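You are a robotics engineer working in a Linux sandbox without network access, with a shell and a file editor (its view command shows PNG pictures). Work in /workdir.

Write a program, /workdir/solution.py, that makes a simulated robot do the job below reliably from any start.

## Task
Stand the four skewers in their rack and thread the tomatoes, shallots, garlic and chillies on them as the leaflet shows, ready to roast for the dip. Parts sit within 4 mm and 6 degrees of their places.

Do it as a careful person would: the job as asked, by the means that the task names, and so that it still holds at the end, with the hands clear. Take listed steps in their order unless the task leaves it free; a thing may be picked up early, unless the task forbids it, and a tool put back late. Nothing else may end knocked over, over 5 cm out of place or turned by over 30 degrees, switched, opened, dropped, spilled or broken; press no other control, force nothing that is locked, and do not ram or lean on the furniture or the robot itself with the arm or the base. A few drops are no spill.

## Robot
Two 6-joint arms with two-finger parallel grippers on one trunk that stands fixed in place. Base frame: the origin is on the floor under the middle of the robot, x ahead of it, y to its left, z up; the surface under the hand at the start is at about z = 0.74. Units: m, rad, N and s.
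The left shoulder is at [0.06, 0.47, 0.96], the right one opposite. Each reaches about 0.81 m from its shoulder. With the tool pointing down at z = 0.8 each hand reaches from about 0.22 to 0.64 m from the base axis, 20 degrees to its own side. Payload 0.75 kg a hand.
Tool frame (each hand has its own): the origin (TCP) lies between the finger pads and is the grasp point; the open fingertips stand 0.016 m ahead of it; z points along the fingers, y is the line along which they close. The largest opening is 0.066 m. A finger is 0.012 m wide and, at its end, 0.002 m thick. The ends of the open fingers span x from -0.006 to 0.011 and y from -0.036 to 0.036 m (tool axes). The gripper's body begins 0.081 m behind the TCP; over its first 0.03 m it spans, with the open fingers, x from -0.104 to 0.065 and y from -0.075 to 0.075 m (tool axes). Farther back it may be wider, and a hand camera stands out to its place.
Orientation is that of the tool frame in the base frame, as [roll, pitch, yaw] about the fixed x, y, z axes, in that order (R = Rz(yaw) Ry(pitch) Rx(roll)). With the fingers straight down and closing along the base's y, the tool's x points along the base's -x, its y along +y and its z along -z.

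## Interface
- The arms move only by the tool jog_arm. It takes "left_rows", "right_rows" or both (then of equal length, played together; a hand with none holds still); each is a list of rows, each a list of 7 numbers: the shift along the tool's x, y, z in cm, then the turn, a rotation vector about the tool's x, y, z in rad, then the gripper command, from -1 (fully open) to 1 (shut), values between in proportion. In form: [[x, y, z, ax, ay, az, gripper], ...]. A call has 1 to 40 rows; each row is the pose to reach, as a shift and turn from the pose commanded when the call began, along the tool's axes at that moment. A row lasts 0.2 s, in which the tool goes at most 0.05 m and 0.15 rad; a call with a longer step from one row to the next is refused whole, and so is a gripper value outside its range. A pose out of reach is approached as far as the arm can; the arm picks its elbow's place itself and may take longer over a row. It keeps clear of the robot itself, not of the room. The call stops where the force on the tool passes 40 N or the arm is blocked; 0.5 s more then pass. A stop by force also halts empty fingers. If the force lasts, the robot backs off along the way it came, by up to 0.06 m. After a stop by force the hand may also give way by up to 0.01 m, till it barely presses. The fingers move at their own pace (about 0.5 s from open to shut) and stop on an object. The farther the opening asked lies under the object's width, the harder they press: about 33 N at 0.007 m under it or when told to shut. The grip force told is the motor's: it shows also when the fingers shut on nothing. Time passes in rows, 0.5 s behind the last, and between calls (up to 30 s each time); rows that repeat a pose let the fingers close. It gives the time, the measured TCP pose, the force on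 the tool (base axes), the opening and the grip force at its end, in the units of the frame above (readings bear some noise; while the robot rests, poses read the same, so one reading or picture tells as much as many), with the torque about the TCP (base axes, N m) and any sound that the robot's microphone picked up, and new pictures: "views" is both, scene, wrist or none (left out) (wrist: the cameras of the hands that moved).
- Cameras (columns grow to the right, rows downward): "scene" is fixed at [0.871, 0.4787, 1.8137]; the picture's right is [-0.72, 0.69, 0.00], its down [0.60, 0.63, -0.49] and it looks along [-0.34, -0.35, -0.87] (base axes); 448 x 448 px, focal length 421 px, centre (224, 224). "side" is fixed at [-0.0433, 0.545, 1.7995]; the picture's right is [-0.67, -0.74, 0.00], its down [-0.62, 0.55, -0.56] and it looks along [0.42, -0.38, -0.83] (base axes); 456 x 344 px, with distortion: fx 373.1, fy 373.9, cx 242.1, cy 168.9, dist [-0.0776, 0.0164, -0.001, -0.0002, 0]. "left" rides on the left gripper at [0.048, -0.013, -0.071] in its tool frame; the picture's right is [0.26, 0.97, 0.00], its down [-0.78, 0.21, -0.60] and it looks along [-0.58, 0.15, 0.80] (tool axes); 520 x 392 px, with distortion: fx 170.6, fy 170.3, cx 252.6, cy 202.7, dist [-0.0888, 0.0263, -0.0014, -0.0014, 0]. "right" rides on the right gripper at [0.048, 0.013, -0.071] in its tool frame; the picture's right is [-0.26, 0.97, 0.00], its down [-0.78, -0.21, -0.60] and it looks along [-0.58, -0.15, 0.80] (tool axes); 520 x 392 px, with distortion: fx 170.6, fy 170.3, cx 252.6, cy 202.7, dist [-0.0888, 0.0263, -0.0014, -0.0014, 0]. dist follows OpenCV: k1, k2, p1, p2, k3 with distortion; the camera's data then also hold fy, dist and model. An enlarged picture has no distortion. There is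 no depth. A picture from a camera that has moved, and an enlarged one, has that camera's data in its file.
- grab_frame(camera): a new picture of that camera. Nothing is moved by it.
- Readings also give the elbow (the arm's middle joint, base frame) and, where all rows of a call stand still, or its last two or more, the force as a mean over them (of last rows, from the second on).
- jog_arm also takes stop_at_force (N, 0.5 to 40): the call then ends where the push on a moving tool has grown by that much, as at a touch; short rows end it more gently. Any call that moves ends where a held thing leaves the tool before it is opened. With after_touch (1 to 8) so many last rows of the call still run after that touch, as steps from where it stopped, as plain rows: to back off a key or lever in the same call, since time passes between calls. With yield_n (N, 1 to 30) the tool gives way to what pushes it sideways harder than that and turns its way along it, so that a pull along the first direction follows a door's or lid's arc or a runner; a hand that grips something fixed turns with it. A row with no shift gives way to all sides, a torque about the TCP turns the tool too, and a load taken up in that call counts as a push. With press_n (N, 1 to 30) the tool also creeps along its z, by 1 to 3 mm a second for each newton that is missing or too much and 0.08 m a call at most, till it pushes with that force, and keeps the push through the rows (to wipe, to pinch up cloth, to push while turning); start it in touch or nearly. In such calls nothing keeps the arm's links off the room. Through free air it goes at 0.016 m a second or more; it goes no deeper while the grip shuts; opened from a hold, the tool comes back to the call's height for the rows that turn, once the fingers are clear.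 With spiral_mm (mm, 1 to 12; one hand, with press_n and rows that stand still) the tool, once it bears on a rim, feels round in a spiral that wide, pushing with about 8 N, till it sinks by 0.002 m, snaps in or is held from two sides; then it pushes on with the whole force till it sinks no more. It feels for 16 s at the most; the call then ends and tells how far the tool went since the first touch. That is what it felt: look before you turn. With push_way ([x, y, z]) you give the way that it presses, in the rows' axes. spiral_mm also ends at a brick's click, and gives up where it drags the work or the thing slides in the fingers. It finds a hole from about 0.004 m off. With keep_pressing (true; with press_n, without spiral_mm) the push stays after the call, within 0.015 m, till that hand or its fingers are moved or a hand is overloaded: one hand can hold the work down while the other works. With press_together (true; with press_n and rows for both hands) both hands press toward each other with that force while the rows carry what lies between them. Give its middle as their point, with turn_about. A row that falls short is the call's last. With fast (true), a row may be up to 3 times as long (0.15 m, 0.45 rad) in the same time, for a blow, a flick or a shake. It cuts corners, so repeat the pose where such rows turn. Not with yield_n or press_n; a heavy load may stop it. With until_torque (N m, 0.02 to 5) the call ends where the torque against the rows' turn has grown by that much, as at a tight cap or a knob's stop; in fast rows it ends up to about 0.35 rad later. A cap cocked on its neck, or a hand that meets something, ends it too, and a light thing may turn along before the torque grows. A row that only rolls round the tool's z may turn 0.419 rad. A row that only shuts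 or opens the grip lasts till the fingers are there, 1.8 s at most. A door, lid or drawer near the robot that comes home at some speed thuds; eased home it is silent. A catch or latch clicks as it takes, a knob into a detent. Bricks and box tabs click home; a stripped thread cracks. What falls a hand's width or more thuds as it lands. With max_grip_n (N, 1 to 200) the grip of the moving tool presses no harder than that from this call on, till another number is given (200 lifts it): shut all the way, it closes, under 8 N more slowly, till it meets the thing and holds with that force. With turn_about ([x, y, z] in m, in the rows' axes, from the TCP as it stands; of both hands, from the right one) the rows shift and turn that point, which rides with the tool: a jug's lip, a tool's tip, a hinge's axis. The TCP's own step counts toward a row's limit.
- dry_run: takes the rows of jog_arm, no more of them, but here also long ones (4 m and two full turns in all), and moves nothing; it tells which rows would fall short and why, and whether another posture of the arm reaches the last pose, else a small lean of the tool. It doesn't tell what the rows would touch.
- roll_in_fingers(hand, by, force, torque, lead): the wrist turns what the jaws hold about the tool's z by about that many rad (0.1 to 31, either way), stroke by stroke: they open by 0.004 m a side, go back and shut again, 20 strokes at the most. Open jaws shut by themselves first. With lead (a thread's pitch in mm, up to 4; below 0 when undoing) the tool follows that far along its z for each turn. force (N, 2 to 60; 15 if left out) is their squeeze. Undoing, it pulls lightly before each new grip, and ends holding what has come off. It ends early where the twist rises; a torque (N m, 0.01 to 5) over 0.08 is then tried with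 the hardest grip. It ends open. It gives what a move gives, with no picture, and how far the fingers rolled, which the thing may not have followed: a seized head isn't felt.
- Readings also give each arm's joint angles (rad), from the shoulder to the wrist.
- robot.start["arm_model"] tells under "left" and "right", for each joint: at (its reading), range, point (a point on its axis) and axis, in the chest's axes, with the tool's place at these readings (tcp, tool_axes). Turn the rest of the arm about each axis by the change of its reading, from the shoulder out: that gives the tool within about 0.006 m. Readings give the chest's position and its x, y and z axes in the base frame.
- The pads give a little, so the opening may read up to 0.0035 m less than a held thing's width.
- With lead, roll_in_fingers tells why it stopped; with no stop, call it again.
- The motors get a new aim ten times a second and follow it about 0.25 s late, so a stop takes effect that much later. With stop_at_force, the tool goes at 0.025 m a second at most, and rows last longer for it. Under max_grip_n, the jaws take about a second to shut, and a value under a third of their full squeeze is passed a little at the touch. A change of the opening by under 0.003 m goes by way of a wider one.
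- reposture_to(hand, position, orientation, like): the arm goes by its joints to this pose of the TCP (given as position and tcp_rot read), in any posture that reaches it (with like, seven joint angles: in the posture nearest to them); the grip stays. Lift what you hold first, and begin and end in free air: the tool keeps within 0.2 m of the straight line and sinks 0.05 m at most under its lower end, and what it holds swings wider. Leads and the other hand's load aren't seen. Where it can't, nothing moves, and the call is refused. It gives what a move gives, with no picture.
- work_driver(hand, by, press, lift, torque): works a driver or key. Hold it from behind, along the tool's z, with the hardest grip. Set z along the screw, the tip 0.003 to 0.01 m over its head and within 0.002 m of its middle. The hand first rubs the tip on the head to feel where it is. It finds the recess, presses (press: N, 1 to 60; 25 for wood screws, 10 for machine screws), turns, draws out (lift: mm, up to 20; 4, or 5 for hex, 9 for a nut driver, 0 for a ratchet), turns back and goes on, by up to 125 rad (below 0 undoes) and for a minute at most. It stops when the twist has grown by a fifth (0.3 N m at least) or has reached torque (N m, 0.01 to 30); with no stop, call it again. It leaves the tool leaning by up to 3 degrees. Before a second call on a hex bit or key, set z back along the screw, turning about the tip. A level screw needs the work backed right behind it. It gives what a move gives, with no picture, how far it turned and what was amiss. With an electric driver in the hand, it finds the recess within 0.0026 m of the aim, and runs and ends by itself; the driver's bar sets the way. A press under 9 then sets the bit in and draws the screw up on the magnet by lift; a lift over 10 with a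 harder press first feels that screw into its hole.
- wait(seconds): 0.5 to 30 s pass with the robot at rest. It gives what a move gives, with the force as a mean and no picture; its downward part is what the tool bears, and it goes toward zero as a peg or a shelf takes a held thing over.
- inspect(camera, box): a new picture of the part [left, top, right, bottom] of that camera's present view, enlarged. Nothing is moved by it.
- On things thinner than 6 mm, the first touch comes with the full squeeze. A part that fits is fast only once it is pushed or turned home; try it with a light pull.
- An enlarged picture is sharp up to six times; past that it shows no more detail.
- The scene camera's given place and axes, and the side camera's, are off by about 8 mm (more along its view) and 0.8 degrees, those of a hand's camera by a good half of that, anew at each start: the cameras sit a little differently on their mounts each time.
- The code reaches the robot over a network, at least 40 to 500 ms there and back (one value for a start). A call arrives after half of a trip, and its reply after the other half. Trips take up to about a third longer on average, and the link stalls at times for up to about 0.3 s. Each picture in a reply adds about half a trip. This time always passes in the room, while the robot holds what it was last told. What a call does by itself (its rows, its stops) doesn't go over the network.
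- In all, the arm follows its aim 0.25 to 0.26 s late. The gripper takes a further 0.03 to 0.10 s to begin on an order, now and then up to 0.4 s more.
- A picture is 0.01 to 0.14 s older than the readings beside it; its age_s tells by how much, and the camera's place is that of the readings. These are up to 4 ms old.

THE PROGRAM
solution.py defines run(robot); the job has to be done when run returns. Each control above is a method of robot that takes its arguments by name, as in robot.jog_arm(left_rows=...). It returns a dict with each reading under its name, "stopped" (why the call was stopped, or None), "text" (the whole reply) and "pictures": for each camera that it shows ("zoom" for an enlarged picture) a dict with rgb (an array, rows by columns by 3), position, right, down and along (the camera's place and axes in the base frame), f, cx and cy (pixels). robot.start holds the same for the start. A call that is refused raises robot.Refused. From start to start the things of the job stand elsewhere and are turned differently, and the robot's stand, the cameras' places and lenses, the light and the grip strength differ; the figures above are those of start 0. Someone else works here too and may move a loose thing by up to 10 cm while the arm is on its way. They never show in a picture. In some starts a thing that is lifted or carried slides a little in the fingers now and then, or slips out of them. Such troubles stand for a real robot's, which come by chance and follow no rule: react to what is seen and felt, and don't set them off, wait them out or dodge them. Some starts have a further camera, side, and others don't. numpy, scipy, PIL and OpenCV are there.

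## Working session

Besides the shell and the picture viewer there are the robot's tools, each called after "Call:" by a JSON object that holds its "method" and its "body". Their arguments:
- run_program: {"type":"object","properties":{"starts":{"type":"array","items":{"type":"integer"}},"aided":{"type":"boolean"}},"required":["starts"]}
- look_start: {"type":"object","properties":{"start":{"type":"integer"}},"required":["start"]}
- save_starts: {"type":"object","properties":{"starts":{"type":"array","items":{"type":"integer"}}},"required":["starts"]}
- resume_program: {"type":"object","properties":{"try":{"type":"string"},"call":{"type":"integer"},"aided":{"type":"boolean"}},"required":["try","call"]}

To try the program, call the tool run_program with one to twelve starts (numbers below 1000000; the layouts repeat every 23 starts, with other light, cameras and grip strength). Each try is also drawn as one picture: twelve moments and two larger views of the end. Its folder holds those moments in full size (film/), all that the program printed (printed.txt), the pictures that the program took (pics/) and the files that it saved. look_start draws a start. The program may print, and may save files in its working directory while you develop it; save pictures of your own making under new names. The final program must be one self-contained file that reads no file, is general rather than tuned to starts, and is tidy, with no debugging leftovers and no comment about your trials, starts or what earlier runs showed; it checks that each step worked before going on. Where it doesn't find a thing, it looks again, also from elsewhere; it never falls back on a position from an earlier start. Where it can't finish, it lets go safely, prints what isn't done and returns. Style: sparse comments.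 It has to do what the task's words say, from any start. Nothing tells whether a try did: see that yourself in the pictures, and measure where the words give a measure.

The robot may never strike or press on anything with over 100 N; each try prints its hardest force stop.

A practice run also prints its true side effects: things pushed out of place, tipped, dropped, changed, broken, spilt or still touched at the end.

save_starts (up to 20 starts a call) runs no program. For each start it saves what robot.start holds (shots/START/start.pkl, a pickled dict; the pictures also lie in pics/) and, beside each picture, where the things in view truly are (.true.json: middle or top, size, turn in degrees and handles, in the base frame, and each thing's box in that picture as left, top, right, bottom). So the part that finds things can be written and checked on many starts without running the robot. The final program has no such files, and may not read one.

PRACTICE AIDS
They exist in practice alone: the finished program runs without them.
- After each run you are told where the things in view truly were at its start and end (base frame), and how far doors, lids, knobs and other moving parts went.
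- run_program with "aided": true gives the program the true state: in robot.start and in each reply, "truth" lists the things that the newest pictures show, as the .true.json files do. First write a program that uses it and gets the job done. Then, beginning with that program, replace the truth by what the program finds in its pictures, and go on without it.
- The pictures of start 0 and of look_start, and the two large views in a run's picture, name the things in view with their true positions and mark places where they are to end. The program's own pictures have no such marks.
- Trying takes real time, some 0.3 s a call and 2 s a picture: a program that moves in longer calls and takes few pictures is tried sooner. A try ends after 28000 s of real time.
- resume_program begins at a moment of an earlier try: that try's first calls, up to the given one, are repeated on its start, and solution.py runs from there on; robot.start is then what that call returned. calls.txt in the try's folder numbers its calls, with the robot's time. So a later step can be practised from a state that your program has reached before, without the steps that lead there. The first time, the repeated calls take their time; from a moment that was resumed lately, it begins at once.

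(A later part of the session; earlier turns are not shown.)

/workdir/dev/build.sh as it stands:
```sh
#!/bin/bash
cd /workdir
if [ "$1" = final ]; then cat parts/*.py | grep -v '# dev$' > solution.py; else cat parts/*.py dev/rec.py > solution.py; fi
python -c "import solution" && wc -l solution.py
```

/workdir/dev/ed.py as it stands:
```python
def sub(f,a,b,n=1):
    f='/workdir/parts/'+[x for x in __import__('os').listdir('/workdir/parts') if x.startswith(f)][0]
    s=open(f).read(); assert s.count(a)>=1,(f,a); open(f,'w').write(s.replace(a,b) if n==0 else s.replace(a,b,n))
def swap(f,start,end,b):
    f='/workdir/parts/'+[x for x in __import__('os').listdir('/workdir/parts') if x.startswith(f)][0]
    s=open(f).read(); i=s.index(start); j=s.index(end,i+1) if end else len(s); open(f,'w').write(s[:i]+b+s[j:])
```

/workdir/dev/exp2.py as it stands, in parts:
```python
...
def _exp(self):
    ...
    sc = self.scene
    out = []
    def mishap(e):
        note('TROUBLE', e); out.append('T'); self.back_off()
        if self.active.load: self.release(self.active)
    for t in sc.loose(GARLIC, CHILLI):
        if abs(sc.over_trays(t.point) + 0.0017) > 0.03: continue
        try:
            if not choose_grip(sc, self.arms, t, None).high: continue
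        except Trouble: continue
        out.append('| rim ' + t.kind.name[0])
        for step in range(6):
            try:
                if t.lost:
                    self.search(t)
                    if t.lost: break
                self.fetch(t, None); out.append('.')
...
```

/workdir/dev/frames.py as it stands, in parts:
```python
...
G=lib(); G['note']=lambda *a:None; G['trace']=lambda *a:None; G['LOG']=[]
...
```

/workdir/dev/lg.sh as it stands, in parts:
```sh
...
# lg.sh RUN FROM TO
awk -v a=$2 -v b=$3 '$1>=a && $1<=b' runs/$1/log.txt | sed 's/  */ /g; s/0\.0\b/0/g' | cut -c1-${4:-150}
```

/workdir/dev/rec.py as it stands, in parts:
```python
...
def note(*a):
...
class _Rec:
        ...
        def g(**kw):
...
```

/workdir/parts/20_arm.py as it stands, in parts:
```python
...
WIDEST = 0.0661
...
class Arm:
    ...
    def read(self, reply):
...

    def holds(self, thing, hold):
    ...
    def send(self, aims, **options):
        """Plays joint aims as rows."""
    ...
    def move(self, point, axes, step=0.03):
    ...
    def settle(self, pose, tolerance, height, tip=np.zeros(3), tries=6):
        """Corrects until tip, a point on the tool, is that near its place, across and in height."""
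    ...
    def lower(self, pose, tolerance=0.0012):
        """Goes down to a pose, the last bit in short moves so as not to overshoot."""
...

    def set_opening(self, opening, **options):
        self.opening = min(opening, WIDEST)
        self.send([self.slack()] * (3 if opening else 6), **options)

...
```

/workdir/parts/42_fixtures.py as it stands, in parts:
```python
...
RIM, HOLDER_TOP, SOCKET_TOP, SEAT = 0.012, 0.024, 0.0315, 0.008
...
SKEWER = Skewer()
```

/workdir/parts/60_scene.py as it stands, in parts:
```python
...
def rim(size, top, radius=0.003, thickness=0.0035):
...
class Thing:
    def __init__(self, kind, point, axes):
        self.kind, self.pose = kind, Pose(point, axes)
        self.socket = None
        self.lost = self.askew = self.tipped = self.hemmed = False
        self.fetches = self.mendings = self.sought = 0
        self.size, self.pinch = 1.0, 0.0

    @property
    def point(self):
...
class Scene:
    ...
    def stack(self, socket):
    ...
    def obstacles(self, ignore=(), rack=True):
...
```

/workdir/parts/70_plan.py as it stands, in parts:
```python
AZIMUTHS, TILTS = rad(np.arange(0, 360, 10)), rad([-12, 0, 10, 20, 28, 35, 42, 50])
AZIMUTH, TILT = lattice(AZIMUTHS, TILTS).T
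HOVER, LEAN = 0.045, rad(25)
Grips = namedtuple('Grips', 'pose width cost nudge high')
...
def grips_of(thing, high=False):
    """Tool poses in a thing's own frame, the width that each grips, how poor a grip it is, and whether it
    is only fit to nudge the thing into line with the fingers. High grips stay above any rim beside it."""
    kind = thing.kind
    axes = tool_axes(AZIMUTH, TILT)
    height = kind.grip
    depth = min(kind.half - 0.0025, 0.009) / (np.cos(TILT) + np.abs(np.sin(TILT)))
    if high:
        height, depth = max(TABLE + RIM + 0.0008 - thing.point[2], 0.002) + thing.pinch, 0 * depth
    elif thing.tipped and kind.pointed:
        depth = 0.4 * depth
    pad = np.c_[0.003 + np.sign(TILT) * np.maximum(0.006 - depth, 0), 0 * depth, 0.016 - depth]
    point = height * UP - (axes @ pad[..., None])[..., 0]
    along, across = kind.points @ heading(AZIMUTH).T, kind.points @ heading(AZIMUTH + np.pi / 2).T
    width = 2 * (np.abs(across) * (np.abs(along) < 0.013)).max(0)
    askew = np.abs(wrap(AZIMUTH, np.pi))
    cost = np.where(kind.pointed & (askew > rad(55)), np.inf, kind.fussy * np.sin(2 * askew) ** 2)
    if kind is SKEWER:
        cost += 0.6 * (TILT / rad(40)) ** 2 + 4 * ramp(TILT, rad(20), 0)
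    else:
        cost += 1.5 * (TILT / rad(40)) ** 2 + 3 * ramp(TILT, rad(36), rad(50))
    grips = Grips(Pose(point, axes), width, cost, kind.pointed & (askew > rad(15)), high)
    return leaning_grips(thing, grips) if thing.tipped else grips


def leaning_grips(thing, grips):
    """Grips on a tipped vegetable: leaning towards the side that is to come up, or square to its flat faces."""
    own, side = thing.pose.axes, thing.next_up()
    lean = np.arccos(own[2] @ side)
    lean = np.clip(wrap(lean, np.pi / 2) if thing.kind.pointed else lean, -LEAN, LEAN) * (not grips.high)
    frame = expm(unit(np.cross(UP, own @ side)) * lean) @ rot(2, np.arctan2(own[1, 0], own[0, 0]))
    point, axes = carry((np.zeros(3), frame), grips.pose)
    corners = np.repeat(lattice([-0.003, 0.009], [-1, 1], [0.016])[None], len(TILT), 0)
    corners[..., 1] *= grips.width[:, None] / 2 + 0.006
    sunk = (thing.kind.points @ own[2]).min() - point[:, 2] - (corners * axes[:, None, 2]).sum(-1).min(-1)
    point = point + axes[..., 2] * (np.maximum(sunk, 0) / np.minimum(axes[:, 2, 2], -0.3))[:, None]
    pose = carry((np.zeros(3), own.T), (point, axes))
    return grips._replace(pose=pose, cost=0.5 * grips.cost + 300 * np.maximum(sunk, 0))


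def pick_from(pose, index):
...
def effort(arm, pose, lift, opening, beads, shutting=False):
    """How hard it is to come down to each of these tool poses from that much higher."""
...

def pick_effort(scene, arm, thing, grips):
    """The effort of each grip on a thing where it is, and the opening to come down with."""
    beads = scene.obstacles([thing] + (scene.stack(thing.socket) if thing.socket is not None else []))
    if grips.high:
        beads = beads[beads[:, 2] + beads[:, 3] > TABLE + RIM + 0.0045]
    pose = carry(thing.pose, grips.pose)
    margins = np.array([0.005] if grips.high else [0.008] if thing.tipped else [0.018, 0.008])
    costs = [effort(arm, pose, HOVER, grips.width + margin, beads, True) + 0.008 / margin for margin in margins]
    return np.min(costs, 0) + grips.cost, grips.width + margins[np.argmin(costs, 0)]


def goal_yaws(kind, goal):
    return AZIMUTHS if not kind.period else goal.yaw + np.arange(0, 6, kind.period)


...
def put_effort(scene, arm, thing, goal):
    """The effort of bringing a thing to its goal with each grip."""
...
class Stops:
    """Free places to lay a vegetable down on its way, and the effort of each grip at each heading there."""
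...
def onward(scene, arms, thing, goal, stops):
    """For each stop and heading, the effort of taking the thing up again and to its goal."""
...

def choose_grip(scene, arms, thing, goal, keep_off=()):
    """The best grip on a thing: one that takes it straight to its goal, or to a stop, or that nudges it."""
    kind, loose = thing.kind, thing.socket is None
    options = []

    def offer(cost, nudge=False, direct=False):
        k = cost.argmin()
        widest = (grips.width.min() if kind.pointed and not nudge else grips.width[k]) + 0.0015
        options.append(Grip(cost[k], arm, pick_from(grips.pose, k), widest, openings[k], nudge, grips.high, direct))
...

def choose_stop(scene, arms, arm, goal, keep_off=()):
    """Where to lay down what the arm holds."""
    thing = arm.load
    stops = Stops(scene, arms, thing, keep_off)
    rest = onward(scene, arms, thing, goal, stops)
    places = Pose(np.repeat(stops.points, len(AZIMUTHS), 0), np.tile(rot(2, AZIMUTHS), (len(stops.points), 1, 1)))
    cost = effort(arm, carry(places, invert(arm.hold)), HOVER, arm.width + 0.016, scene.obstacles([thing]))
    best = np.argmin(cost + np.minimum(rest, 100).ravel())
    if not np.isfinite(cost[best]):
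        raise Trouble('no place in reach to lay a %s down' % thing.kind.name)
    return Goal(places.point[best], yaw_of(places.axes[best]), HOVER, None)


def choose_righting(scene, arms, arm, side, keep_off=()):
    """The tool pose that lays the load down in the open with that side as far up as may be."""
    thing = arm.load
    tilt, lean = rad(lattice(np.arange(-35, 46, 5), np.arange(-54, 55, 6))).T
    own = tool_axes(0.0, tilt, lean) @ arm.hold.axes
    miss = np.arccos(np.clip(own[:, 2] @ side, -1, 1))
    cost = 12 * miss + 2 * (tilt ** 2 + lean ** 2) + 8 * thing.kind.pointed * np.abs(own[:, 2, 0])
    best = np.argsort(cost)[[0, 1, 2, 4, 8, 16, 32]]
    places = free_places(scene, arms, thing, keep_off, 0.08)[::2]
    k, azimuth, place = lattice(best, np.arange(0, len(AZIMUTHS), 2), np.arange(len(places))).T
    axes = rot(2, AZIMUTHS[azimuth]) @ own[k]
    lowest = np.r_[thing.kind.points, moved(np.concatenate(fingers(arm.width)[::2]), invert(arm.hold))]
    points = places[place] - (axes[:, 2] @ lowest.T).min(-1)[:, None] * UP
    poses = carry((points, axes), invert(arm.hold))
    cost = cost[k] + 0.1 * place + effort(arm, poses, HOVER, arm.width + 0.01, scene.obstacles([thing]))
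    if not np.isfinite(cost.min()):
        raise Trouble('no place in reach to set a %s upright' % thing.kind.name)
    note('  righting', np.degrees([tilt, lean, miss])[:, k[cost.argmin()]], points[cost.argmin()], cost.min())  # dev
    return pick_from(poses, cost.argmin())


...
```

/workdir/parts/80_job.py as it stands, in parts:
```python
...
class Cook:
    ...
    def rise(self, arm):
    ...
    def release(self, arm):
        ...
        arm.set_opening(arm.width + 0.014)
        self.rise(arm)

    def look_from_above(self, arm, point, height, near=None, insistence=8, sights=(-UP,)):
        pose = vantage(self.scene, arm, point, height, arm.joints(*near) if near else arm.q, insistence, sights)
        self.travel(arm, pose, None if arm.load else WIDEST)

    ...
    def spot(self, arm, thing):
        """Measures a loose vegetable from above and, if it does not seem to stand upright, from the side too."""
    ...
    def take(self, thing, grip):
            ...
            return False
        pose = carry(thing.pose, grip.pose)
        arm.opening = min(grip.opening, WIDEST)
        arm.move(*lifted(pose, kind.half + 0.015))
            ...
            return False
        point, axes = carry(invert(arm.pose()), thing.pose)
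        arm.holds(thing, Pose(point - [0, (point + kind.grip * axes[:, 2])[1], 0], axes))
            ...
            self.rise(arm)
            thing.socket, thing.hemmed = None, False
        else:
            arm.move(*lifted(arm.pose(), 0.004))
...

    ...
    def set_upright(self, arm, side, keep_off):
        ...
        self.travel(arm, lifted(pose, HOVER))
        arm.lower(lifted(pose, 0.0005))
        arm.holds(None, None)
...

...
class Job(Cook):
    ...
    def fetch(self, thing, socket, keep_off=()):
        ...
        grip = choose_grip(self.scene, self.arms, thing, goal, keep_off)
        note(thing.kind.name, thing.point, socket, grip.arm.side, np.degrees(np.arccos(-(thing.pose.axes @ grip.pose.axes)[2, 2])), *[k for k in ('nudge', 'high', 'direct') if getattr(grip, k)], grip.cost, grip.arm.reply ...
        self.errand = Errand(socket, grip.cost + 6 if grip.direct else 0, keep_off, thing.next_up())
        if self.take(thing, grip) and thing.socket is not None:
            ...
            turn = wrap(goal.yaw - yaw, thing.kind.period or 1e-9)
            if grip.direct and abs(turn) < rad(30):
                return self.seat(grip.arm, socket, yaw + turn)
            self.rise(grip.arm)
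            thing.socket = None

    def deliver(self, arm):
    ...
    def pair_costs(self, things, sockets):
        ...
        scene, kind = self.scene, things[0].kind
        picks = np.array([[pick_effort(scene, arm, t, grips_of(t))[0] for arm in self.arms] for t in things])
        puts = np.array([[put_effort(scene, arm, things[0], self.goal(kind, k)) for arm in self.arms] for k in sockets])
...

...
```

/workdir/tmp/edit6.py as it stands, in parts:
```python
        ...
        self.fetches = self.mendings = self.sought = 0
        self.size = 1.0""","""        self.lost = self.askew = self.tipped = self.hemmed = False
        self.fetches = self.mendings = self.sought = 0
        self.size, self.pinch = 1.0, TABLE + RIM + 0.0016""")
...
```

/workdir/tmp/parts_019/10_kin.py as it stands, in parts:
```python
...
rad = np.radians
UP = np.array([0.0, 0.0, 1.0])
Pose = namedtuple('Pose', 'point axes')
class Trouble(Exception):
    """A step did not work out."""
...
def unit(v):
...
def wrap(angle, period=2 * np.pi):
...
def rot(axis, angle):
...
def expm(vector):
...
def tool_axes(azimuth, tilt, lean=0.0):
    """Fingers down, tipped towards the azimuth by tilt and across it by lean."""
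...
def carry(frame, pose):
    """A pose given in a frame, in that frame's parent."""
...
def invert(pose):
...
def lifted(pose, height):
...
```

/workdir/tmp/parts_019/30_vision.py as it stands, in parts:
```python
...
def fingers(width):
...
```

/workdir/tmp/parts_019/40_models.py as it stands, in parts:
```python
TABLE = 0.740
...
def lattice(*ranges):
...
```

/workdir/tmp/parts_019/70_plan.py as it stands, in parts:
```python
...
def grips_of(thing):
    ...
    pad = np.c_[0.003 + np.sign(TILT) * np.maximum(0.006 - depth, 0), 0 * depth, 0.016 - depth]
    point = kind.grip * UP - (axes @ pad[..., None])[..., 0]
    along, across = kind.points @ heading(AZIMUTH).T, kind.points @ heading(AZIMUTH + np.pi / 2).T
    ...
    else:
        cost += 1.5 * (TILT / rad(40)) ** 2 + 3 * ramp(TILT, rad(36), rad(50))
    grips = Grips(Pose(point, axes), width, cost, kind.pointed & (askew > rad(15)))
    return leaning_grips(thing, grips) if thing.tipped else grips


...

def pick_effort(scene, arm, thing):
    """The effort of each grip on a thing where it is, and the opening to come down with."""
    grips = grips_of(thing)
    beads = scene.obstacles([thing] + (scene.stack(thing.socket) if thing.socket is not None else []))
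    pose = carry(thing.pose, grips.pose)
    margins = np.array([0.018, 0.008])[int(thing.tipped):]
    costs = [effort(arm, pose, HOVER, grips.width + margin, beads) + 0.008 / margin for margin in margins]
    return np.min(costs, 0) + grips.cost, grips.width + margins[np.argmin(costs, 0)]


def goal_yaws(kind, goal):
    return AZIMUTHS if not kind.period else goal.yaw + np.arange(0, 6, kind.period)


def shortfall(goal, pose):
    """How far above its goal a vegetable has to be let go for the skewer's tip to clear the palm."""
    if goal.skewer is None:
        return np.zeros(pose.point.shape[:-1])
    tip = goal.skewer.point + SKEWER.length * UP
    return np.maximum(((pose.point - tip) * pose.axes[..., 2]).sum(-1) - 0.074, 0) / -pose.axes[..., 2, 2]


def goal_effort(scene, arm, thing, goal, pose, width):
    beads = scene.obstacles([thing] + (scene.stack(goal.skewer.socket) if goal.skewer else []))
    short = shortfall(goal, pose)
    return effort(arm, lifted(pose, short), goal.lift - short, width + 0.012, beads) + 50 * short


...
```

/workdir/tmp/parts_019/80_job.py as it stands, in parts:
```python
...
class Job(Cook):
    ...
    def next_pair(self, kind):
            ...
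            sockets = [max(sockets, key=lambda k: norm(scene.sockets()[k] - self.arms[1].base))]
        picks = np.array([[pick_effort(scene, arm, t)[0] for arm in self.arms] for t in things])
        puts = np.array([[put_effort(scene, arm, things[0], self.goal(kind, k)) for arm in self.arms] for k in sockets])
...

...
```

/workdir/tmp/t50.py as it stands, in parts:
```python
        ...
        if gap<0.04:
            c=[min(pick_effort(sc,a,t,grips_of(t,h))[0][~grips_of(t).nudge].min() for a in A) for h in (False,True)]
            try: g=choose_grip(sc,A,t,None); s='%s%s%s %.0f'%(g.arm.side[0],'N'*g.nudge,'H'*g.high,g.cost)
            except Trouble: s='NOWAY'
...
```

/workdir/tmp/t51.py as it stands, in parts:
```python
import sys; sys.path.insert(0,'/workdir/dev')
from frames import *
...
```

```bash
cd /workdir && cp -r parts tmp/parts_020 && cat > tmp/edit8.py <<'EOF'
import sys; sys.path.insert(0,'/workdir/dev')
from ed import *
sub('60', "        self.size, self.pinch = 1.0, 0.0\n", "        self.size = 1.0\n")
swap('70', "HOVER, LEAN =", "    pad = np.c_[", '''HOVER, LEAN, SWEEP = 0.045, rad(25), 0.014
Grips = namedtuple('Grips', 'pose width cost nudge')
Grip = namedtuple('Grip', 'cost arm pose widest opening use')
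Goal = namedtuple('Goal', 'point yaw lift skewer')
DIRECT, INDIRECT, NUDGE, SWEEPS = 'direct', 'indirect', 'nudge', (-1, 1)


def grips_of(thing):
    """Tool poses in a thing's own frame, the width that each grips, how poor a grip it is,
    and whether it is only fit to nudge the thing into line with the fingers."""
    kind = thing.kind
    axes = tool_axes(AZIMUTH, TILT)
    depth = min(kind.half - 0.0025, 0.009) / (np.cos(TILT) + np.abs(np.sin(TILT)))
    if thing.tipped and kind.pointed:
        depth = 0.4 * depth
''')
sub('70', "point = height * UP -", "point = kind.grip * UP -")
sub('70', "kind.pointed & (askew > rad(15)), high)", "kind.pointed & (askew > rad(15)))")
sub('70', " * (not grips.high)", "")
swap('70', "def pick_effort", "def goal_yaws", '''def pick_effort(scene, arm, thing):
    """The effort of each grip on a thing where it is, and the opening to come down with."""
    beads = scene.obstacles([thing] + (scene.stack(thing.socket) if thing.socket is not None else []))
    grips = grips_of(thing)
    pose = carry(thing.pose, grips.pose)
    margins = np.array([0.008] if thing.tipped else [0.018, 0.008])
    costs = [effort(arm, pose, HOVER, grips.width + margin, beads, True) + 0.008 / margin for margin in margins]
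    return np.min(costs, 0) + grips.cost, grips.width + margins[np.argmin(costs, 0)]


def sweep_poses(thing, pose, side):
    """Where a finger slips in between a thing and a rim, and where it has pushed the thing clear."""
    way = side * unit(pose.axes[..., 1] * [1, 1, 0])
    height = max(TABLE + RIM - 0.005 + thing.kind.half - thing.point[2], 0)
    return Pose(pose.point + 0.0028 * way + height * UP, pose.axes), Pose(pose.point + SWEEP * way, pose.axes)


def sweep_effort(scene, arm, thing, side):
    grips, beads = grips_of(thing), scene.obstacles([thing])
    first, last = sweep_poses(thing, carry(thing.pose, grips.pose), side)
    openings = grips.width + 0.008
    tall = beads[beads[:, 2] + beads[:, 3] > TABLE + RIM + 0.0045]
    costs = effort(arm, first, HOVER, openings, tall), effort(arm, last, HOVER, openings, beads, True)
    return np.max(costs, 0) + grips.cost + 2 * grips.nudge, openings


''')
swap('70', "def choose_grip", "def choose_stop", '''def best_grip(thing, arm, costs, openings, use):
    grips, k = grips_of(thing), costs.argmin()
    width = grips.width.min() if thing.kind.pointed and not grips.nudge[k] else grips.width[k]
    return Grip(costs[k], arm, pick_from(grips.pose, k), width + 0.0015, openings[k], use)


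def cheapest(options):
    return min(options, key=lambda option: option.cost)


def choose_grip(scene, arms, thing, goal, keep_off=()):
    """The best grip on a thing: one that takes it straight to its goal or to a stop,
    that nudges it into line, or that sweeps it off a rim."""
    kind, loose, nudge = thing.kind, thing.socket is None, grips_of(thing).nudge
    picks = [(arm, *pick_effort(scene, arm, thing)) for arm in arms]
    easiest = min((costs + 3 * nudge).min() for _, costs, _ in picks) + 12 * thing.hemmed
    if kind.pointed and loose and easiest > 4:
        sweep = cheapest(best_grip(thing, arm, *sweep_effort(scene, arm, thing, side), side)
                         for arm in arms for side in SWEEPS)
        if sweep.cost + 2.5 < easiest:
            return sweep
    options = [best_grip(thing, arm, np.where(nudge & loose, costs + 7, np.inf), openings, NUDGE)
               for arm, costs, openings in picks]
    picks = [(arm, np.where(nudge, np.inf, costs), openings) for arm, costs, openings in picks]
    if thing.tipped:
        options += [best_grip(thing, *pick, INDIRECT) for pick in picks]
    elif goal:
        options += [best_grip(thing, arm, costs + put_effort(scene, arm, thing, goal), openings, DIRECT)
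                    for arm, costs, openings in picks]
    if kind is not SKEWER and not thing.tipped and cheapest(options).cost > 5:
        stops = Stops(scene, arms, thing, keep_off)
        rest = onward(scene, arms, thing, goal, stops)[..., None]
        options += [best_grip(thing, arm, costs + (stops.costs[arm] + rest).min((0, 1)) + 4, openings, INDIRECT)
                    for arm, costs, openings in picks]
    if not np.isfinite(cheapest(options).cost):
        raise Trouble('no way to bring a %s to its place' % kind.name)
    return cheapest(options)


''')
# righting: the drag is to be a turn of the base joint alone
sub('70', "np.arange(-54, 55, 6))).T", "np.arange(-50, 51, 5))).T")
sub('70', "lattice(best, np.arange(0, len(AZIMUTHS), 2), np.arange(len(places))).T", "lattice(best, np.arange(len(AZIMUTHS)), np.arange(len(places))).T")
sub('70', "    cost = cost[k] + 0.1 * place + effort(arm, poses, HOVER, arm.width + 0.01, scene.obstacles([thing]))\n",
"""    radial = (unit((points - arm.base) * [1, 1, 0]) * unit(poses.axes[..., 1] * [1, 1, 0])).sum(-1)
    cost = cost[k] + 0.1 * place + 12 * thing.kind.pointed * radial ** 2
    cost += effort(arm, poses, HOVER, arm.width + 0.01, scene.obstacles([thing]))
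""")
sub('70', "points[cost.argmin()], cost.min())  # dev", "points[cost.argmin()], radial[cost.argmin()], cost.min())  # dev")
sub('20', "    def set_opening(", '''    def swing(self, shift, opening):
        """Moves the tool about that far by the base joint alone, so that it keeps its height."""
        tangent = np.cross(UP, self.pose().point - self.base)
        turn = np.r_[shift @ tangent / (tangent @ tangent), np.zeros(5)]
        self.opening = opening
        self.send(self.sent + np.minimum(np.arange(1, 6) / 4, 1)[:, None] * turn)

    def set_opening(''')
swap('80', "        pose = carry(thing.pose, grip.pose)\n        arm.opening = min(grip.opening", "        point, axes = carry(invert(arm.pose()), thing.pose)", '''        first = pose = carry(thing.pose, grip.pose)
        if grip.use in SWEEPS:
            first, pose = sweep_poses(thing, pose, grip.use)
        arm.opening = min(grip.opening, WIDEST)
        arm.move(*lifted(first, kind.half + 0.015))
        arm.settle(lifted(first, kind.half + 0.015), 0.0015, 0.006, tries=3)
        left = arm.lower(first)
        if grip.use in SWEEPS:
            way = unit((pose.point - first.point) * [1, 1, 0])
            note('  slipped in', (arm.pose().point - first.point) * 1000, way)  # dev
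            arm.move(arm.pose().point + 0.005 * way, pose.axes, step=0.003)
            arm.move(*pose, step=0.003)
            thing.pose = Pose(thing.point + SWEEP * way, thing.pose.axes)
            left = arm.lower(pose)
        thing.hemmed = True
        if left > 0.004:
            raise Trouble('the fingers did not get down to the ' + kind.name)
        arm.set_opening(0, max_grip_n=kind.squeeze)
        note('  shut', left * 1000, arm.width * 1000, grip.widest * 1000, (arm.pose().point - pose.point) * 1000)  # dev
        if arm.width > grip.widest:
            raise Trouble('the fingers caught something beside the ' + kind.name)
        thing.hemmed = False
        if arm.width < kind.thinnest:
            raise Trouble('the fingers missed the ' + kind.name)
        if grip.use not in (DIRECT, INDIRECT):
            askew = np.arctan2(*pose.axes[1::-1, 1]) - np.arctan2(*thing.pose.axes[1::-1, 0]) - np.pi / 2
            thing.pose = Pose(thing.point, rot(2, wrap(askew, np.pi)) @ thing.pose.axes)
            self.release(arm)
            return False
''')
sub('80', "            thing.socket, thing.hemmed = None, False\n", "            thing.socket = None\n")
swap('80', "        arm.lower(lifted(pose, 0.0005))", "        self.rise(arm)\n        self.look_from_above(arm, thing.point, thing.point[2] + 0.07)\n        self.spot(arm, thing)\n\n    def aim", '''        arm.lower(lifted(pose, -0.003 * thing.kind.pointed))
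        note('  set', (arm.pose().point - pose.point) * 1000)  # dev
        arm.holds(None, None)
        falling = np.cross(thing.pose.axes @ side, UP)
        thing.pose = Pose(thing.point, expm(falling) @ thing.pose.axes)
        width, back = arm.width, unit(np.cross(falling, UP))
        if thing.kind.pointed:
            # The lower finger slides out from under it while the upper one draws its top over.
            arm.swing(0.002 * back, 0)
            arm.swing(0.011 * back, width + 0.004)
        arm.opening = width + 0.012
        arm.move(arm.pose().point + 0.008 * back * thing.kind.pointed + 0.005 * UP, pose.axes, step=0.003)
        arm.opening = min(width + 0.02, WIDEST)
        arm.move(arm.pose().point - 0.025 * pose.axes[:, 2] + 0.003 * UP, pose.axes, step=0.005)
''')
sub('80', "*[k for k in ('nudge', 'high', 'direct') if getattr(grip, k)]", "grip.use")
sub('80', "grip.cost + 6 if grip.direct else 0", "grip.cost + 6 if grip.use is DIRECT else 0")
sub('80', "if grip.direct and abs(turn)", "if grip.use is DIRECT and abs(turn)")
sub('80', "pick_effort(scene, arm, t, grips_of(t))[0]", "pick_effort(scene, arm, t)[0]")
EOF
python3 tmp/edit8.py && sed -i 's/if not choose_grip(sc, self.arms, t, None).high: continue/if choose_grip(sc, self.arms, t, None).use not in SWEEPS: continue/' dev/exp2.py && dev/build.sh && python3 - <<'EOF'
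s=open('/workdir/tmp/t50.py').read()
s=s.replace("c=[min(pick_effort(sc,a,t,grips_of(t,h))[0][~grips_of(t).nudge].min() for a in A) for h in (False,True)]","c=[min(pick_effort(sc,a,t)[0][~grips_of(t).nudge].min() for a in A), min(G['sweep_effort'](sc,a,t,s)[0].min() for a in A for s in (-1,1))]")
s=s.replace("s='%s%s%s %.0f'%(g.arm.side[0],'N'*g.nudge,'H'*g.high,g.cost)","s='%s %s %.0f'%(g.arm.side[0],str(g.use)[:3],g.cost)")
open('/workdir/tmp/t50.py','w').write(s)
EOF
ls runs | grep 019 | tr '\n' ' '; cat tmp/t51.py; sed -n 1,25p dev/frames.py
```

```text
2343 solution.py
019_start10 019_start11 019_start12 019_start13 019_start15 019_start16 019_start2 019_start3 019_start6 019_start7 019_start8 019_start9 import sys; sys.path.insert(0,'/workdir/dev')
from frames import *
def go(d,k0,n=10):
    r=Run(d); print(d,k0); first=None
    for k in range(k0+1,k0+n):
        name,kw,rep=r.calls[k]
        if name!='jog_arm' or 'set_upright' not in kw['_by']: continue
        side='left' if 'left_rows' in kw else 'right'; a=r.arms[side]; a.read(rep); p,ax=a.pose()
        g=min((t for t in rep['truth'] if 'garlic' in t['name']),key=lambda t:np.linalg.norm(t['centre']-p))
        if first is None: u=-G['unit'](ax[:,2]*[1,1,0]); first=np.array(g['centre'])
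        print('  ',k,kw['_by'][2][:6],'tcp back %.1f z %.1f'%((p-first)@u*1000,p[2]*1000-740),'lean %.0f'%np.degrees(np.arcsin(abs(ax[2,1]))),'w %.1f'%(a.width*1000),'| piece back %.0f z %.0f tilt %d'%((g['centre']-first)@u*1000,g['centre'][2]*1000-740,g['tilt']),'F',np.array(rep[side+'_contact_force']).round(0))
for a in sys.argv[1:]: d,k=a.split(':'); go(d,int(k))
"""Rebuilds the views of a recorded run with the current parts; draws traced fits: frames.py RUN k1 k2 ..."""
import sys; sys.path.insert(0,'/workdir/dev'); sys.path.insert(0,'/workdir/tools')
from load import *; from mont import mont
G=lib(); G['note']=lambda *a:None; G['trace']=lambda *a:None; G['LOG']=[]
class Run:
    def __init__(s,d):
        s.d=d; s.calls,s.log=load(d); rb=Fake(s.calls)
        s.arms={k:G['Arm'](rb,k) for k in ('left','right')}
        cal=[l for l in s.log if l[0]=='cal'][0]; s.cal=cal
        for a,e in zip(s.arms.values(),cal[1]): a.errors=e
        for side,a in s.arms.items():
            ks=[k for k,c in enumerate(s.calls) if c[0]=='grab_frame' and c[1]['camera']==side][:14]
            a.white=G['grey_point']([s.view(k) for k in ks])
        s.traces=[(l[1],l[0],G['Fit'](*l[2]),G['Pose'](*l[3][:2])) for l in s.log if l[0]!='cal' and len(l)==4]
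    def view(s,k): return view_of(G,s.arms,s.calls,k,s.calls[k][1]['camera'])
    def frame(s,t):
        v=s.view(t[0]); return v.in_tool() if t[1].startswith('load') else v
def kind_of(tag):
    return {k.name:k for k in (*G['KINDS'],G['SKEWER'])}.get(tag.split()[-1])
def parts_of(tag):
    return kind_of(tag).parts if kind_of(tag) else [G['RACK_PLATE']]+G['RACK_RINGS']
def draw(view,parts,poses,gamma=0.7,mask=True):
    im=((view.rgb[...,::-1]/255.)**gamma*255).astype(np.uint8).copy()
    if mask: cv2.drawContours(im,cv2.findContours(view.hidden.astype(np.uint8),cv2.RETR_LIST,cv2.CHAIN_APPROX_NONE)[0],-1,(255,128,0),1)
    for pose,c in zip(poses[::-1],((0,255,0),(0,255,255))):
```

```bash
cd /workdir && python3 tmp/t50.py runs/019_start{3,6,8,10,15,16,2,7} 2>&1 | cut -c1-260; cat parts/*.py dev/rec.py dev/exp2.py > solution.py
```

```text
Traceback (most recent call last):
  File "/workdir/tmp/t50.py", line 7, in <module>
    r=Run(d); ks=[k for k,c in enumerate(r.calls) if c[0]=='grab_frame'][:29]; vs=[r.view(k) for k in ks]
  File "/workdir/dev/frames.py", line 7, in __init__
    s.d=d; s.calls,s.log=load(d); rb=Fake(s.calls)
                         ~~~~^^^
  File "/workdir/dev/load.py", line 4, in load
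    calls, log = pickle.load(open(f'/workdir/runs/{d}/rec.pkl', 'rb'))
                             ~~~~^^^^^^^^^^^^^^^^^^^^^^^^^^^^^^^^^^^^
FileNotFoundError: [Errno 2] No such file or directory: '/workdir/runs/runs/019_start3/rec.pkl'
```

```bash
cd /workdir && python3 tmp/t50.py 019_start{3,6,8,10,15,16,2,7} 2>&1 | cut -c1-260; tail -3 solution.py
```

```text
start3 0 c 38i (0/0) r ind 4 | c 28i (2/1) r ind 6 | c 16i (8/0) r -1 0 | g 34o (1/0) l ind 5
start6 0 g 11o (18/2) l 1 2 | c 33o (1/0) r ind 5
start8 0 c 32i (1/0) r ind 5 | g 33o (1/0) l ind 5 | c 10o (18/1) r -1 1
start10 0 c 13o (18/1) r -1 1 | g 26o (inf/24) l nud 23 | g 34o (0/0) l ind 4
start15 1 g 10i (18/2) l 1 2
start16 0 c 18i (16/0) r -1 0 | g 22i (7/0) l 1 0
start2 2 g 28o (2/0) l ind 6 | g 21o (18/1) l -1 1 | g 24o (1/0) l ind 5
start7 0 c 24o (3/0) l ind 7 | g 23o (13/0) l -1 0 | c 40i (32/33) r ind 37
        t.forced = None
    print(' '.join(out))
Job.run = _exp
```

Call:
{"method": "run_program", "body": {"starts": [3,6,8,10,15,16], "aided": true}}

```text
start 3: the program ran to its end; ended at 365 s after 198 calls; force stops 0; side effects: none; picture: runs/021_start3/film.png
truly, at the start (base frame, m): skewer rack middle [0.507, 0.032, 0.756], turned -90.0 degrees; skewer middle [0.519, -0.221, 0.826], turned -93.0 degrees; skewer middle [0.516, -0.281, 0.826], turned -93.0 degrees; skewer middle [0.513, -0.341, 0.826], turned -93.0 degrees; skewer middle [0.51, -0.401, 0.826], turned -93.0 degrees; small tomato middle [0.587, 0.385, 0.761], turned -38.0 degrees; small tomato middle [0.335, 0.344, 0.761], turned 33.0 degrees; small tomato middle [0.55, 0.262, 0.762], turned 116.0 degrees; small tomato middle [0.52, 0.52, 0.758], turned 45.0 degrees; shallot middle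 [0.429, 0.182, 0.753], turned -94.0 degrees; shallot middle [0.364, 0.185, 0.753], turned 5.0 degrees; shallot middle [0.721, 0.298, 0.753], turned 121.0 degrees; shallot middle [0.613, 0.068, 0.753], turned 122.0 degrees; garlic clove middle [0.332, 0.417, 0.753], turned 147.0 degrees; garlic clove middle [0.659, 0.455, 0.748], turned 177.0 degrees; garlic clove middle [0.416, 0.562, 0.748], turned 82.0 degrees
truly, at the end (base frame, m): skewer rack middle [0.507, 0.032, 0.756], turned -90.0 degrees; skewer middle [0.519, -0.221, 0.826], turned -93.0 degrees; skewer middle [0.516, -0.281, 0.826], turned -93.0 degrees; skewer middle [0.513, -0.341, 0.826], turned -93.0 degrees; skewer middle [0.51, -0.401, 0.826], turned -93.0 degrees; small tomato middle [0.587, 0.385, 0.761], turned -38.0 degrees; small tomato middle [0.335, 0.344, 0.761], turned 33.0 degrees; small tomato middle [0.55, 0.262, 0.762], turned 116.0 degrees; small tomato middle [0.52, 0.52, 0.758], turned 45.0 degrees; shallot middle [0.429, 0.182, 0.753], turned -94.0 degrees; shallot middle [0.364, 0.185, 0.753], turned 5.0 degrees; shallot middle [0.721, 0.298, 0.753], turned 121.0 degrees; shallot middle [0.613, 0.068, 0.753], turned 122.0 degrees; garlic clove middle [0.383, -0.003, 0.748], turned 143.0 degrees; garlic clove middle [0.659, 0.455, 0.748], turned 177.0 degrees; garlic clove middle [0.416, 0.562, 0.748], turned 82.0 degrees
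| rim c . . moved | c sideOK upOK | g sideOK upOK

start 6: the program ran to its end; ended at 562 s after 285 calls; force stops 0; side effects: none; picture: runs/021_start6/film.png
truly, at the start (base frame, m): skewer rack middle [0.542, 0.049, 0.756], turned -92.0 degrees; skewer middle [0.587, -0.195, 0.826], turned -91.0 degrees; skewer middle [0.586, -0.255, 0.826], turned -91.0 degrees; skewer middle [0.584, -0.315, 0.826], turned -91.0 degrees; skewer middle [0.583, -0.375, 0.826], turned -91.0 degrees; small tomato middle [0.544, 0.459, 0.761], turned 153.0 degrees; small tomato middle [0.602, 0.591, 0.756], turned 1.0 degrees; small tomato middle [0.627, 0.454, 0.761], turned -132.0 degrees; small tomato middle [0.687, 0.21, 0.756], turned -34.0 degrees; shallot middle [0.551, 0.371, 0.758], turned -88.0 degrees; shallot middle [0.655, 0.115, 0.753], turned 27.0 degrees; shallot middle [0.386, 0.1, 0.753], turned 69.0 degrees; shallot middle [0.531, 0.302, 0.758], turned 96.0 degrees; garlic clove middle [0.345, -0.02, 0.748], turned -114.0 degrees; garlic clove middle [0.447, 0.084, 0.748], turned -158.0 degrees; garlic clove middle [0.333, 0.125, 0.748], turned -132.0 degrees
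truly, at the end (base frame, m): skewer rack middle [0.542, 0.049, 0.756], turned -92.0 degrees; skewer middle [0.588, -0.195, 0.826], turned -91.0 degrees; skewer middle [0.586, -0.255, 0.826], turned -91.0 degrees; skewer middle [0.585, -0.315, 0.826], turned -91.0 degrees; skewer middle [0.584, -0.375, 0.826], turned -91.0 degrees; small tomato middle [0.544, 0.459, 0.761], turned 153.0 degrees; small tomato middle [0.602, 0.591, 0.756], turned 1.0 degrees; small tomato middle [0.627, 0.454, 0.761], turned -132.0 degrees; small tomato middle [0.687, 0.21, 0.756], turned -34.0 degrees; shallot middle [0.551, 0.371, 0.758], turned -88.0 degrees; shallot middle [0.655, 0.115, 0.753], turned 27.0 degrees; shallot middle [0.386, 0.1, 0.753], turned 69.0 degrees; shallot middle [0.531, 0.302, 0.758], turned 96.0 degrees; garlic clove middle [0.345, -0.02, 0.748], turned -114.0 degrees; garlic clove middle [0.447, 0.084, 0.748], turned -158.0 degrees; garlic clove middle [0.363, 0.043, 0.748], turned -55.0 degrees
| rim g . . moved | c sideOK upNO upNO upOK | g sideNO sideNO sideNO sideNO

start 8: the program ran to its end; ended at 493 s after 257 calls; force stops 0; side effects: none; picture: runs/021_start8/film.png
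truly, at the start (base frame, m): skewer rack middle [0.477, 0.15, 0.756], turned -90.0 degrees; skewer middle [0.527, -0.08, 0.826], turned -90.0 degrees; skewer middle [0.527, -0.14, 0.826], turned -90.0 degrees; skewer middle [0.527, -0.2, 0.826], turned -90.0 degrees; skewer middle [0.527, -0.26, 0.826], turned -90.0 degrees; small tomato middle [0.368, 0.642, 0.756], turned -39.0 degrees; small tomato middle [0.597, 0.309, 0.756], turned 149.0 degrees; small tomato middle [0.357, 0.485, 0.761], turned 161.0 degrees; small tomato middle [0.597, 0.462, 0.761], turned -18.0 degrees; shallot middle [0.578, 0.691, 0.753], turned -174.0 degrees; shallot middle [0.419, 0.47, 0.758], turned -102.0 degrees; shallot middle [0.509, 0.662, 0.753], turned -159.0 degrees; shallot middle [0.31, 0.212, 0.753], turned 104.0 degrees; garlic clove middle [0.388, 0.31, 0.748], turned 171.0 degrees; garlic clove middle [0.292, 0.038, 0.748], turned 42.0 degrees; garlic clove middle [0.592, 0.082, 0.748], turned 76.0 degrees
truly, at the end (base frame, m): skewer rack middle [0.477, 0.15, 0.756], turned -90.0 degrees; skewer middle [0.527, -0.08, 0.826], turned -90.0 degrees; skewer middle [0.527, -0.14, 0.826], turned -90.0 degrees; skewer middle [0.527, -0.2, 0.826], turned -90.0 degrees; skewer middle [0.527, -0.26, 0.826], turned -90.0 degrees; small tomato middle [0.368, 0.642, 0.756], turned -39.0 degrees; small tomato middle [0.597, 0.309, 0.756], turned 149.0 degrees; small tomato middle [0.357, 0.485, 0.761], turned 161.0 degrees; small tomato middle [0.597, 0.462, 0.761], turned -18.0 degrees; shallot middle [0.578, 0.691, 0.753], turned -174.0 degrees; shallot middle [0.419, 0.47, 0.758], turned -102.0 degrees; shallot middle [0.509, 0.662, 0.753], turned -159.0 degrees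; shallot middle [0.31, 0.212, 0.753], turned 104.0 degrees; garlic clove middle [0.304, 0.102, 0.751], turned -59.0 degrees; garlic clove middle [0.292, 0.038, 0.748], turned 42.0 degrees; garlic clove middle [0.592, 0.082, 0.748], turned 76.0 degrees
| rim c . . moved | c sideOK upOK | g sideNO sideNO sideOK upOK T

start 10: the program ran to its end; ended at 728 s after 370 calls; force stops 0; side effects: none; picture: runs/021_start10/film.png
truly, at the start (base frame, m): skewer rack middle [0.612, 0.042, 0.756], turned -177.0 degrees; skewer middle [0.631, -0.219, 0.826], turned -95.0 degrees; skewer middle [0.626, -0.278, 0.826], turned -95.0 degrees; skewer middle [0.62, -0.338, 0.826], turned -95.0 degrees; skewer middle [0.615, -0.398, 0.826], turned -95.0 degrees; small tomato middle [0.514, 0.297, 0.761], turned -59.0 degrees; small tomato middle [0.408, 0.421, 0.761], turned -67.0 degrees; small tomato middle [0.676, 0.154, 0.756], turned -139.0 degrees; small tomato middle [0.57, 0.161, 0.756], turned -66.0 degrees; shallot middle [0.416, 0.022, 0.753], turned 123.0 degrees; shallot middle [0.433, 0.142, 0.753], turned -4.0 degrees; shallot middle [0.507, 0.167, 0.753], turned -169.0 degrees; shallot middle [0.527, 0.433, 0.758], turned 79.0 degrees; garlic clove middle [0.61, 0.319, 0.753], turned 52.0 degrees; garlic clove middle [0.735, 0.282, 0.748], turned -118.0 degrees; garlic clove middle [0.587, 0.498, 0.748], turned -108.0 degrees
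truly, at the end (base frame, m): skewer rack middle [0.612, 0.042, 0.756], turned -177.0 degrees; skewer middle [0.633, -0.217, 0.826], turned -95.0 degrees; skewer middle [0.627, -0.277, 0.826], turned -95.0 degrees; skewer middle [0.621, -0.336, 0.826], turned -95.0 degrees; skewer middle [0.616, -0.396, 0.826], turned -95.0 degrees; small tomato middle [0.514, 0.297, 0.761], turned -59.0 degrees; small tomato middle [0.408, 0.421, 0.761], turned -67.0 degrees; small tomato middle [0.676, 0.154, 0.756], turned -139.0 degrees; small tomato middle [0.57, 0.161, 0.756], turned -66.0 degrees; shallot middle [0.416, 0.022, 0.753], turned 123.0 degrees; shallot middle [0.433, 0.142, 0.753], turned -4.0 degrees; shallot middle [0.507, 0.167, 0.753], turned -169.0 degrees; shallot middle [0.527, 0.433, 0.758], turned 79.0 degrees; garlic clove middle [0.61, 0.319, 0.753], turned 52.0 degrees; garlic clove middle [0.735, 0.282, 0.748], turned -118.0 degrees; garlic clove middle [0.587, 0.498, 0.748], turned -108.0 degrees
| rim c . . moved | c sideNO T sideOK upNO upNO upNO | g sideNO sideNO sideNO sideOK upNO upOK

start 15: the program ran to its end; ended at 428 s after 231 calls; force stops 0; side effects: none; picture: runs/021_start15/film.png
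truly, at the start (base frame, m): skewer rack middle [0.477, -0.011, 0.756], turned -104.0 degrees; skewer middle [0.545, -0.237, 0.826], turned -92.0 degrees; skewer middle [0.543, -0.297, 0.826], turned -92.0 degrees; skewer middle [0.542, -0.357, 0.826], turned -92.0 degrees; skewer middle [0.54, -0.417, 0.826], turned -92.0 degrees; small tomato middle [0.348, 0.075, 0.756], turned 2.0 degrees; small tomato middle [0.6, 0.359, 0.761], turned -3.0 degrees; small tomato middle [0.581, 0.418, 0.761], turned -109.0 degrees; small tomato middle [0.33, 0.5, 0.756], turned -126.0 degrees; shallot middle [0.38, 0.218, 0.758], turned -64.0 degrees; shallot middle [0.563, 0.291, 0.758], turned -58.0 degrees; shallot middle [0.675, 0.185, 0.753], turned -150.0 degrees; shallot middle [0.505, 0.308, 0.758], turned 28.0 degrees; garlic clove middle [0.54, 0.522, 0.748], turned 86.0 degrees; garlic clove middle [0.287, 0.027, 0.748], turned 114.0 degrees; garlic clove middle [0.303, 0.227, 0.753], turned 74.0 degrees
truly, at the end (base frame, m): skewer rack middle [0.477, -0.011, 0.756], turned -104.0 degrees; skewer middle [0.546, -0.237, 0.826], turned -92.0 degrees; skewer middle [0.545, -0.297, 0.826], turned -92.0 degrees; skewer middle [0.542, -0.356, 0.826], turned -94.0 degrees; skewer middle [0.541, -0.417, 0.826], turned -92.0 degrees; small tomato middle [0.348, 0.075, 0.756], turned 2.0 degrees; small tomato middle [0.602, 0.361, 0.761], turned -3.0 degrees; small tomato middle [0.583, 0.42, 0.761], turned -110.0 degrees; small tomato middle [0.33, 0.5, 0.756], turned -126.0 degrees; shallot middle [0.381, 0.221, 0.758], turned -64.0 degrees; shallot middle [0.564, 0.293, 0.758], turned -59.0 degrees; shallot middle [0.675, 0.185, 0.753], turned -150.0 degrees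; shallot middle [0.507, 0.31, 0.758], turned 27.0 degrees; garlic clove middle [0.393, 0.325, 0.753], turned -25.0 degrees; garlic clove middle [0.287, 0.027, 0.748], turned 114.0 degrees; garlic clove middle [0.348, -0.003, 0.748], turned -1.0 degrees
| rim g . . moved | c sideNO sideOK upOK | g sideOK upOK

start 16: the program ran to its end; ended at 453 s after 227 calls; force stops 0; side effects: none; picture: runs/021_start16/film.png
truly, at the start (base frame, m): skewer rack middle [0.488, 0.135, 0.756], turned -95.0 degrees; skewer middle [0.522, -0.104, 0.826], turned -80.0 degrees; skewer middle [0.533, -0.163, 0.826], turned -80.0 degrees; skewer middle [0.543, -0.223, 0.826], turned -80.0 degrees; skewer middle [0.554, -0.282, 0.826], turned -80.0 degrees; small tomato middle [0.325, 0.447, 0.761], turned 114.0 degrees; small tomato middle [0.512, 0.642, 0.756], turned 84.0 degrees; small tomato middle [0.662, 0.463, 0.756], turned -145.0 degrees; small tomato middle [0.596, 0.279, 0.756], turned 175.0 degrees; shallot middle [0.381, 0.286, 0.753], turned 27.0 degrees; shallot middle [0.524, 0.582, 0.758], turned 59.0 degrees; shallot middle [0.621, 0.083, 0.753], turned 174.0 degrees; shallot middle [0.608, 0.147, 0.753], turned -136.0 degrees; garlic clove middle [0.3, 0.058, 0.748], turned -88.0 degrees; garlic clove middle [0.287, 0.271, 0.748], turned 16.0 degrees; garlic clove middle [0.583, 0.364, 0.753], turned 4.0 degrees
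truly, at the end (base frame, m): skewer rack middle [0.488, 0.135, 0.756], turned -95.0 degrees; skewer middle [0.524, -0.105, 0.826], turned -80.0 degrees; skewer middle [0.535, -0.164, 0.826], turned -80.0 degrees; skewer middle [0.545, -0.223, 0.826], turned -80.0 degrees; skewer middle [0.556, -0.282, 0.826], turned -80.0 degrees; small tomato middle [0.325, 0.447, 0.761], turned 114.0 degrees; small tomato middle [0.512, 0.642, 0.756], turned 84.0 degrees; small tomato middle [0.662, 0.463, 0.756], turned -145.0 degrees; small tomato middle [0.596, 0.279, 0.756], turned 175.0 degrees; shallot middle [0.381, 0.286, 0.753], turned 27.0 degrees; shallot middle [0.524, 0.582, 0.758], turned 59.0 degrees; shallot middle [0.621, 0.083, 0.753], turned 174.0 degrees; shallot middle [0.608, 0.147, 0.753], turned -136.0 degrees; garlic clove middle [0.3, 0.058, 0.748], turned -88.0 degrees; garlic clove middle [0.318, 0.103, 0.751], turned -50.0 degrees; garlic clove middle [0.359, 0.002, 0.748], turned 9.0 degrees
| rim c . . moved | rim g . . . moved | c sideOK upOK | g sideNO T
```

```bash
cd /workdir && for s in 6 8 10 16; do echo == $s; grep -E "righting|  set |RESULT|TROUBLE|slipped in" runs/021_start$s/log.txt | sed 's/  */ /g' | awk '/righting/{printf "%s %s %s %s ", $1,$3,$4,$5; next} /set/{printf "set%s ", $5; next} {$1="";print}' | cut -c1-130; done
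```

```text
== 6
 slipped in [0.5 0.7 4.4] [-0.145 0.989 -0]
116 [0.0 -50.0 40.7] set-1.3]  RESULT chilli [0.0 -0.0 1.0] want [0.0 -1.0 0.0] got [-0.1 -1.0 -0.0] OK
140 [-5.0 -50.0 38.2] set-1.9]  RESULT chilli [-0.1 -1.0 -0.0] want [0.0 0.0 1.0] got [-0.1 -1.0 0.0] NO
164 [5.0 50.0 41.6] set-2.2]  RESULT chilli [-0.1 -1.0 0.0] want [0.0 0.0 1.0] got [-0.1 -1.0 -0.0] NO
186 [5.0 50.0 40.2] set-0.8]  RESULT chilli [-0.1 -1.0 -0.0] want [0.0 0.0 1.0] got [0.0 -0.0 1.0] OK
211 [0.0 50.0 40.1] set0.1]  RESULT garlic [0.0 -0.0 1.0] want [0.0 1.0 0.0] got [0.0 0.0 1.0] NO
232 [10.0 50.0 40.3] set-0.1]  RESULT garlic [0.0 0.0 1.0] want [0.0 1.0 0.0] got [0.0 -0.0 1.0] NO
253 [0.0 50.0 40.7] set0.3]  RESULT garlic [0.0 -0.0 1.0] want [0.0 1.0 0.0] got [0.0 0.0 1.0] NO
274 [0.0 50.0 40.4] set0.443]  RESULT garlic [0.0 0.0 1.0] want [0.0 1.0 0.0] got [0.0 -0.0 1.0] NO
== 8
 slipped in [1.3 1.4 3.8] [-0.123 0.992 -0]
113 [-5.0 50.0 40.8] set1.1]  RESULT chilli [0.0 -0.0 1.0] want [0.0 1.0 0.0] got [0.1 1.0 0.0] OK
137 [5.0 50.0 39.9] set-2.2]  RESULT chilli [0.1 1.0 0.0] want [0.0 0.0 1.0] got [0.0 -0.0 1.0] OK
161 [-10.0 -50.0 39.8] set0.8]  RESULT garlic [0.0 0.0 1.0] want [0.0 1.0 0.0] got [0.0 0.0 1.0] NO
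182 [0.0 -45.0 43.9] set0.942]  RESULT garlic [0.0 0.0 1.0] want [0.0 1.0 0.0] got [0.0 0.0 1.0] NO
203 [0.0 -45.0 44.1] set0.124]  RESULT garlic [0.0 0.0 1.0] want [0.0 1.0 0.0] got [0.2 1.0 0.2] OK
229 [15.0 45.0 45.3] set2.1]  RESULT garlic [0.2 1.0 0.2] want [0.0 0.0 1.0] got [-0 0.3 0.9] OK
 TROUBLE a garlic is not where it was
== 10
 slipped in [3.6 -0.5 6.2] [-0.237 -0.972 -0]
116 [15.0 -50.0 40.6] set0.429]  RESULT chilli [0.0 -0.0 1.0] want [0.0 -1.0 0.0] got [0.0 -0.0 1.0] NO
 TROUBLE a chilli is not where it was
151 [20.0 -50.0 40.0] set0.472]  RESULT chilli [0.0 -0.0 1.0] want [0.0 -1.0 0.0] got [-0.1 -1.0 0.1] OK
174 [5.0 50.0 41.8] set-0.8]  RESULT chilli [-0.1 -1.0 0.1] want [0.0 0.0 1.0] got [-0.1 -1.0 0.0] NO
197 [10.0 50.0 41.1] set-1.7]  RESULT chilli [-0.1 -1.0 0.0] want [0.0 0.0 1.0] got [-0.1 -1.0 -0.0] NO
223 [5.0 50.0 38.6] set0.1]  RESULT chilli [-0.1 -1.0 -0.0] want [0.0 0.0 1.0] got [-0.1 -1.0 0.0] NO
249 [0.0 -50.0 40.1] set-0.907]  RESULT garlic [-0.0 0.0 1.0] want [0.0 -1.0 0.0] got [0.0 0.0 1.0] NO
270 [0.0 50.0 40.8] set-0.8]  RESULT garlic [0.0 0.0 1.0] want [0.0 -1.0 0.0] got [-0.0 -0.0 1.0] NO
291 [0.0 50.0 40.0] set-0.6]  RESULT garlic [-0.0 -0.0 1.0] want [0.0 -1.0 0.0] got [-0.0 -0.0 1.0] NO
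312 [0.0 50.0 40.5] set-0.7]  RESULT garlic [-0.0 -0.0 1.0] want [0.0 -1.0 0.0] got [0.0 -1.0 0.1] OK
335 [0.0 -50.0 39.8] set-2.2]  RESULT garlic [0.0 -1.0 0.1] want [0.0 0.0 1.0] got [0.0 -1.0 0.1] NO
359 [0.0 50.0 39.6] set-1.1]  RESULT garlic [0.0 -1.0 0.1] want [0.0 0.0 1.0] got [0.0 0.0 1.0] OK
== 16
 slipped in [0.74 0.678 0.769] [0.955 0.297 -0]
 slipped in [-2.6 0.4 -3.3] [-0.0681 0.998 -0]
151 [0.0 -50.0 41.3] set-0.658]  RESULT chilli [0.0 -0.0 1.0] want [0.0 1.0 0.0] got [0.1 1.0 0.0] OK
175 [-10.0 -50.0 37.8] set-1.3]  RESULT chilli [0.1 1.0 0.0] want [0.0 0.0 1.0] got [0.0 0.0 1.0] OK
200 [0.0 -50.0 38.0] set0.2]  RESULT garlic [-0.0 -0.0 1.0] want [0.0 -1.0 0.0] got [0.1 -0.1 1.0] NO
 TROUBLE a garlic is not where it was
```

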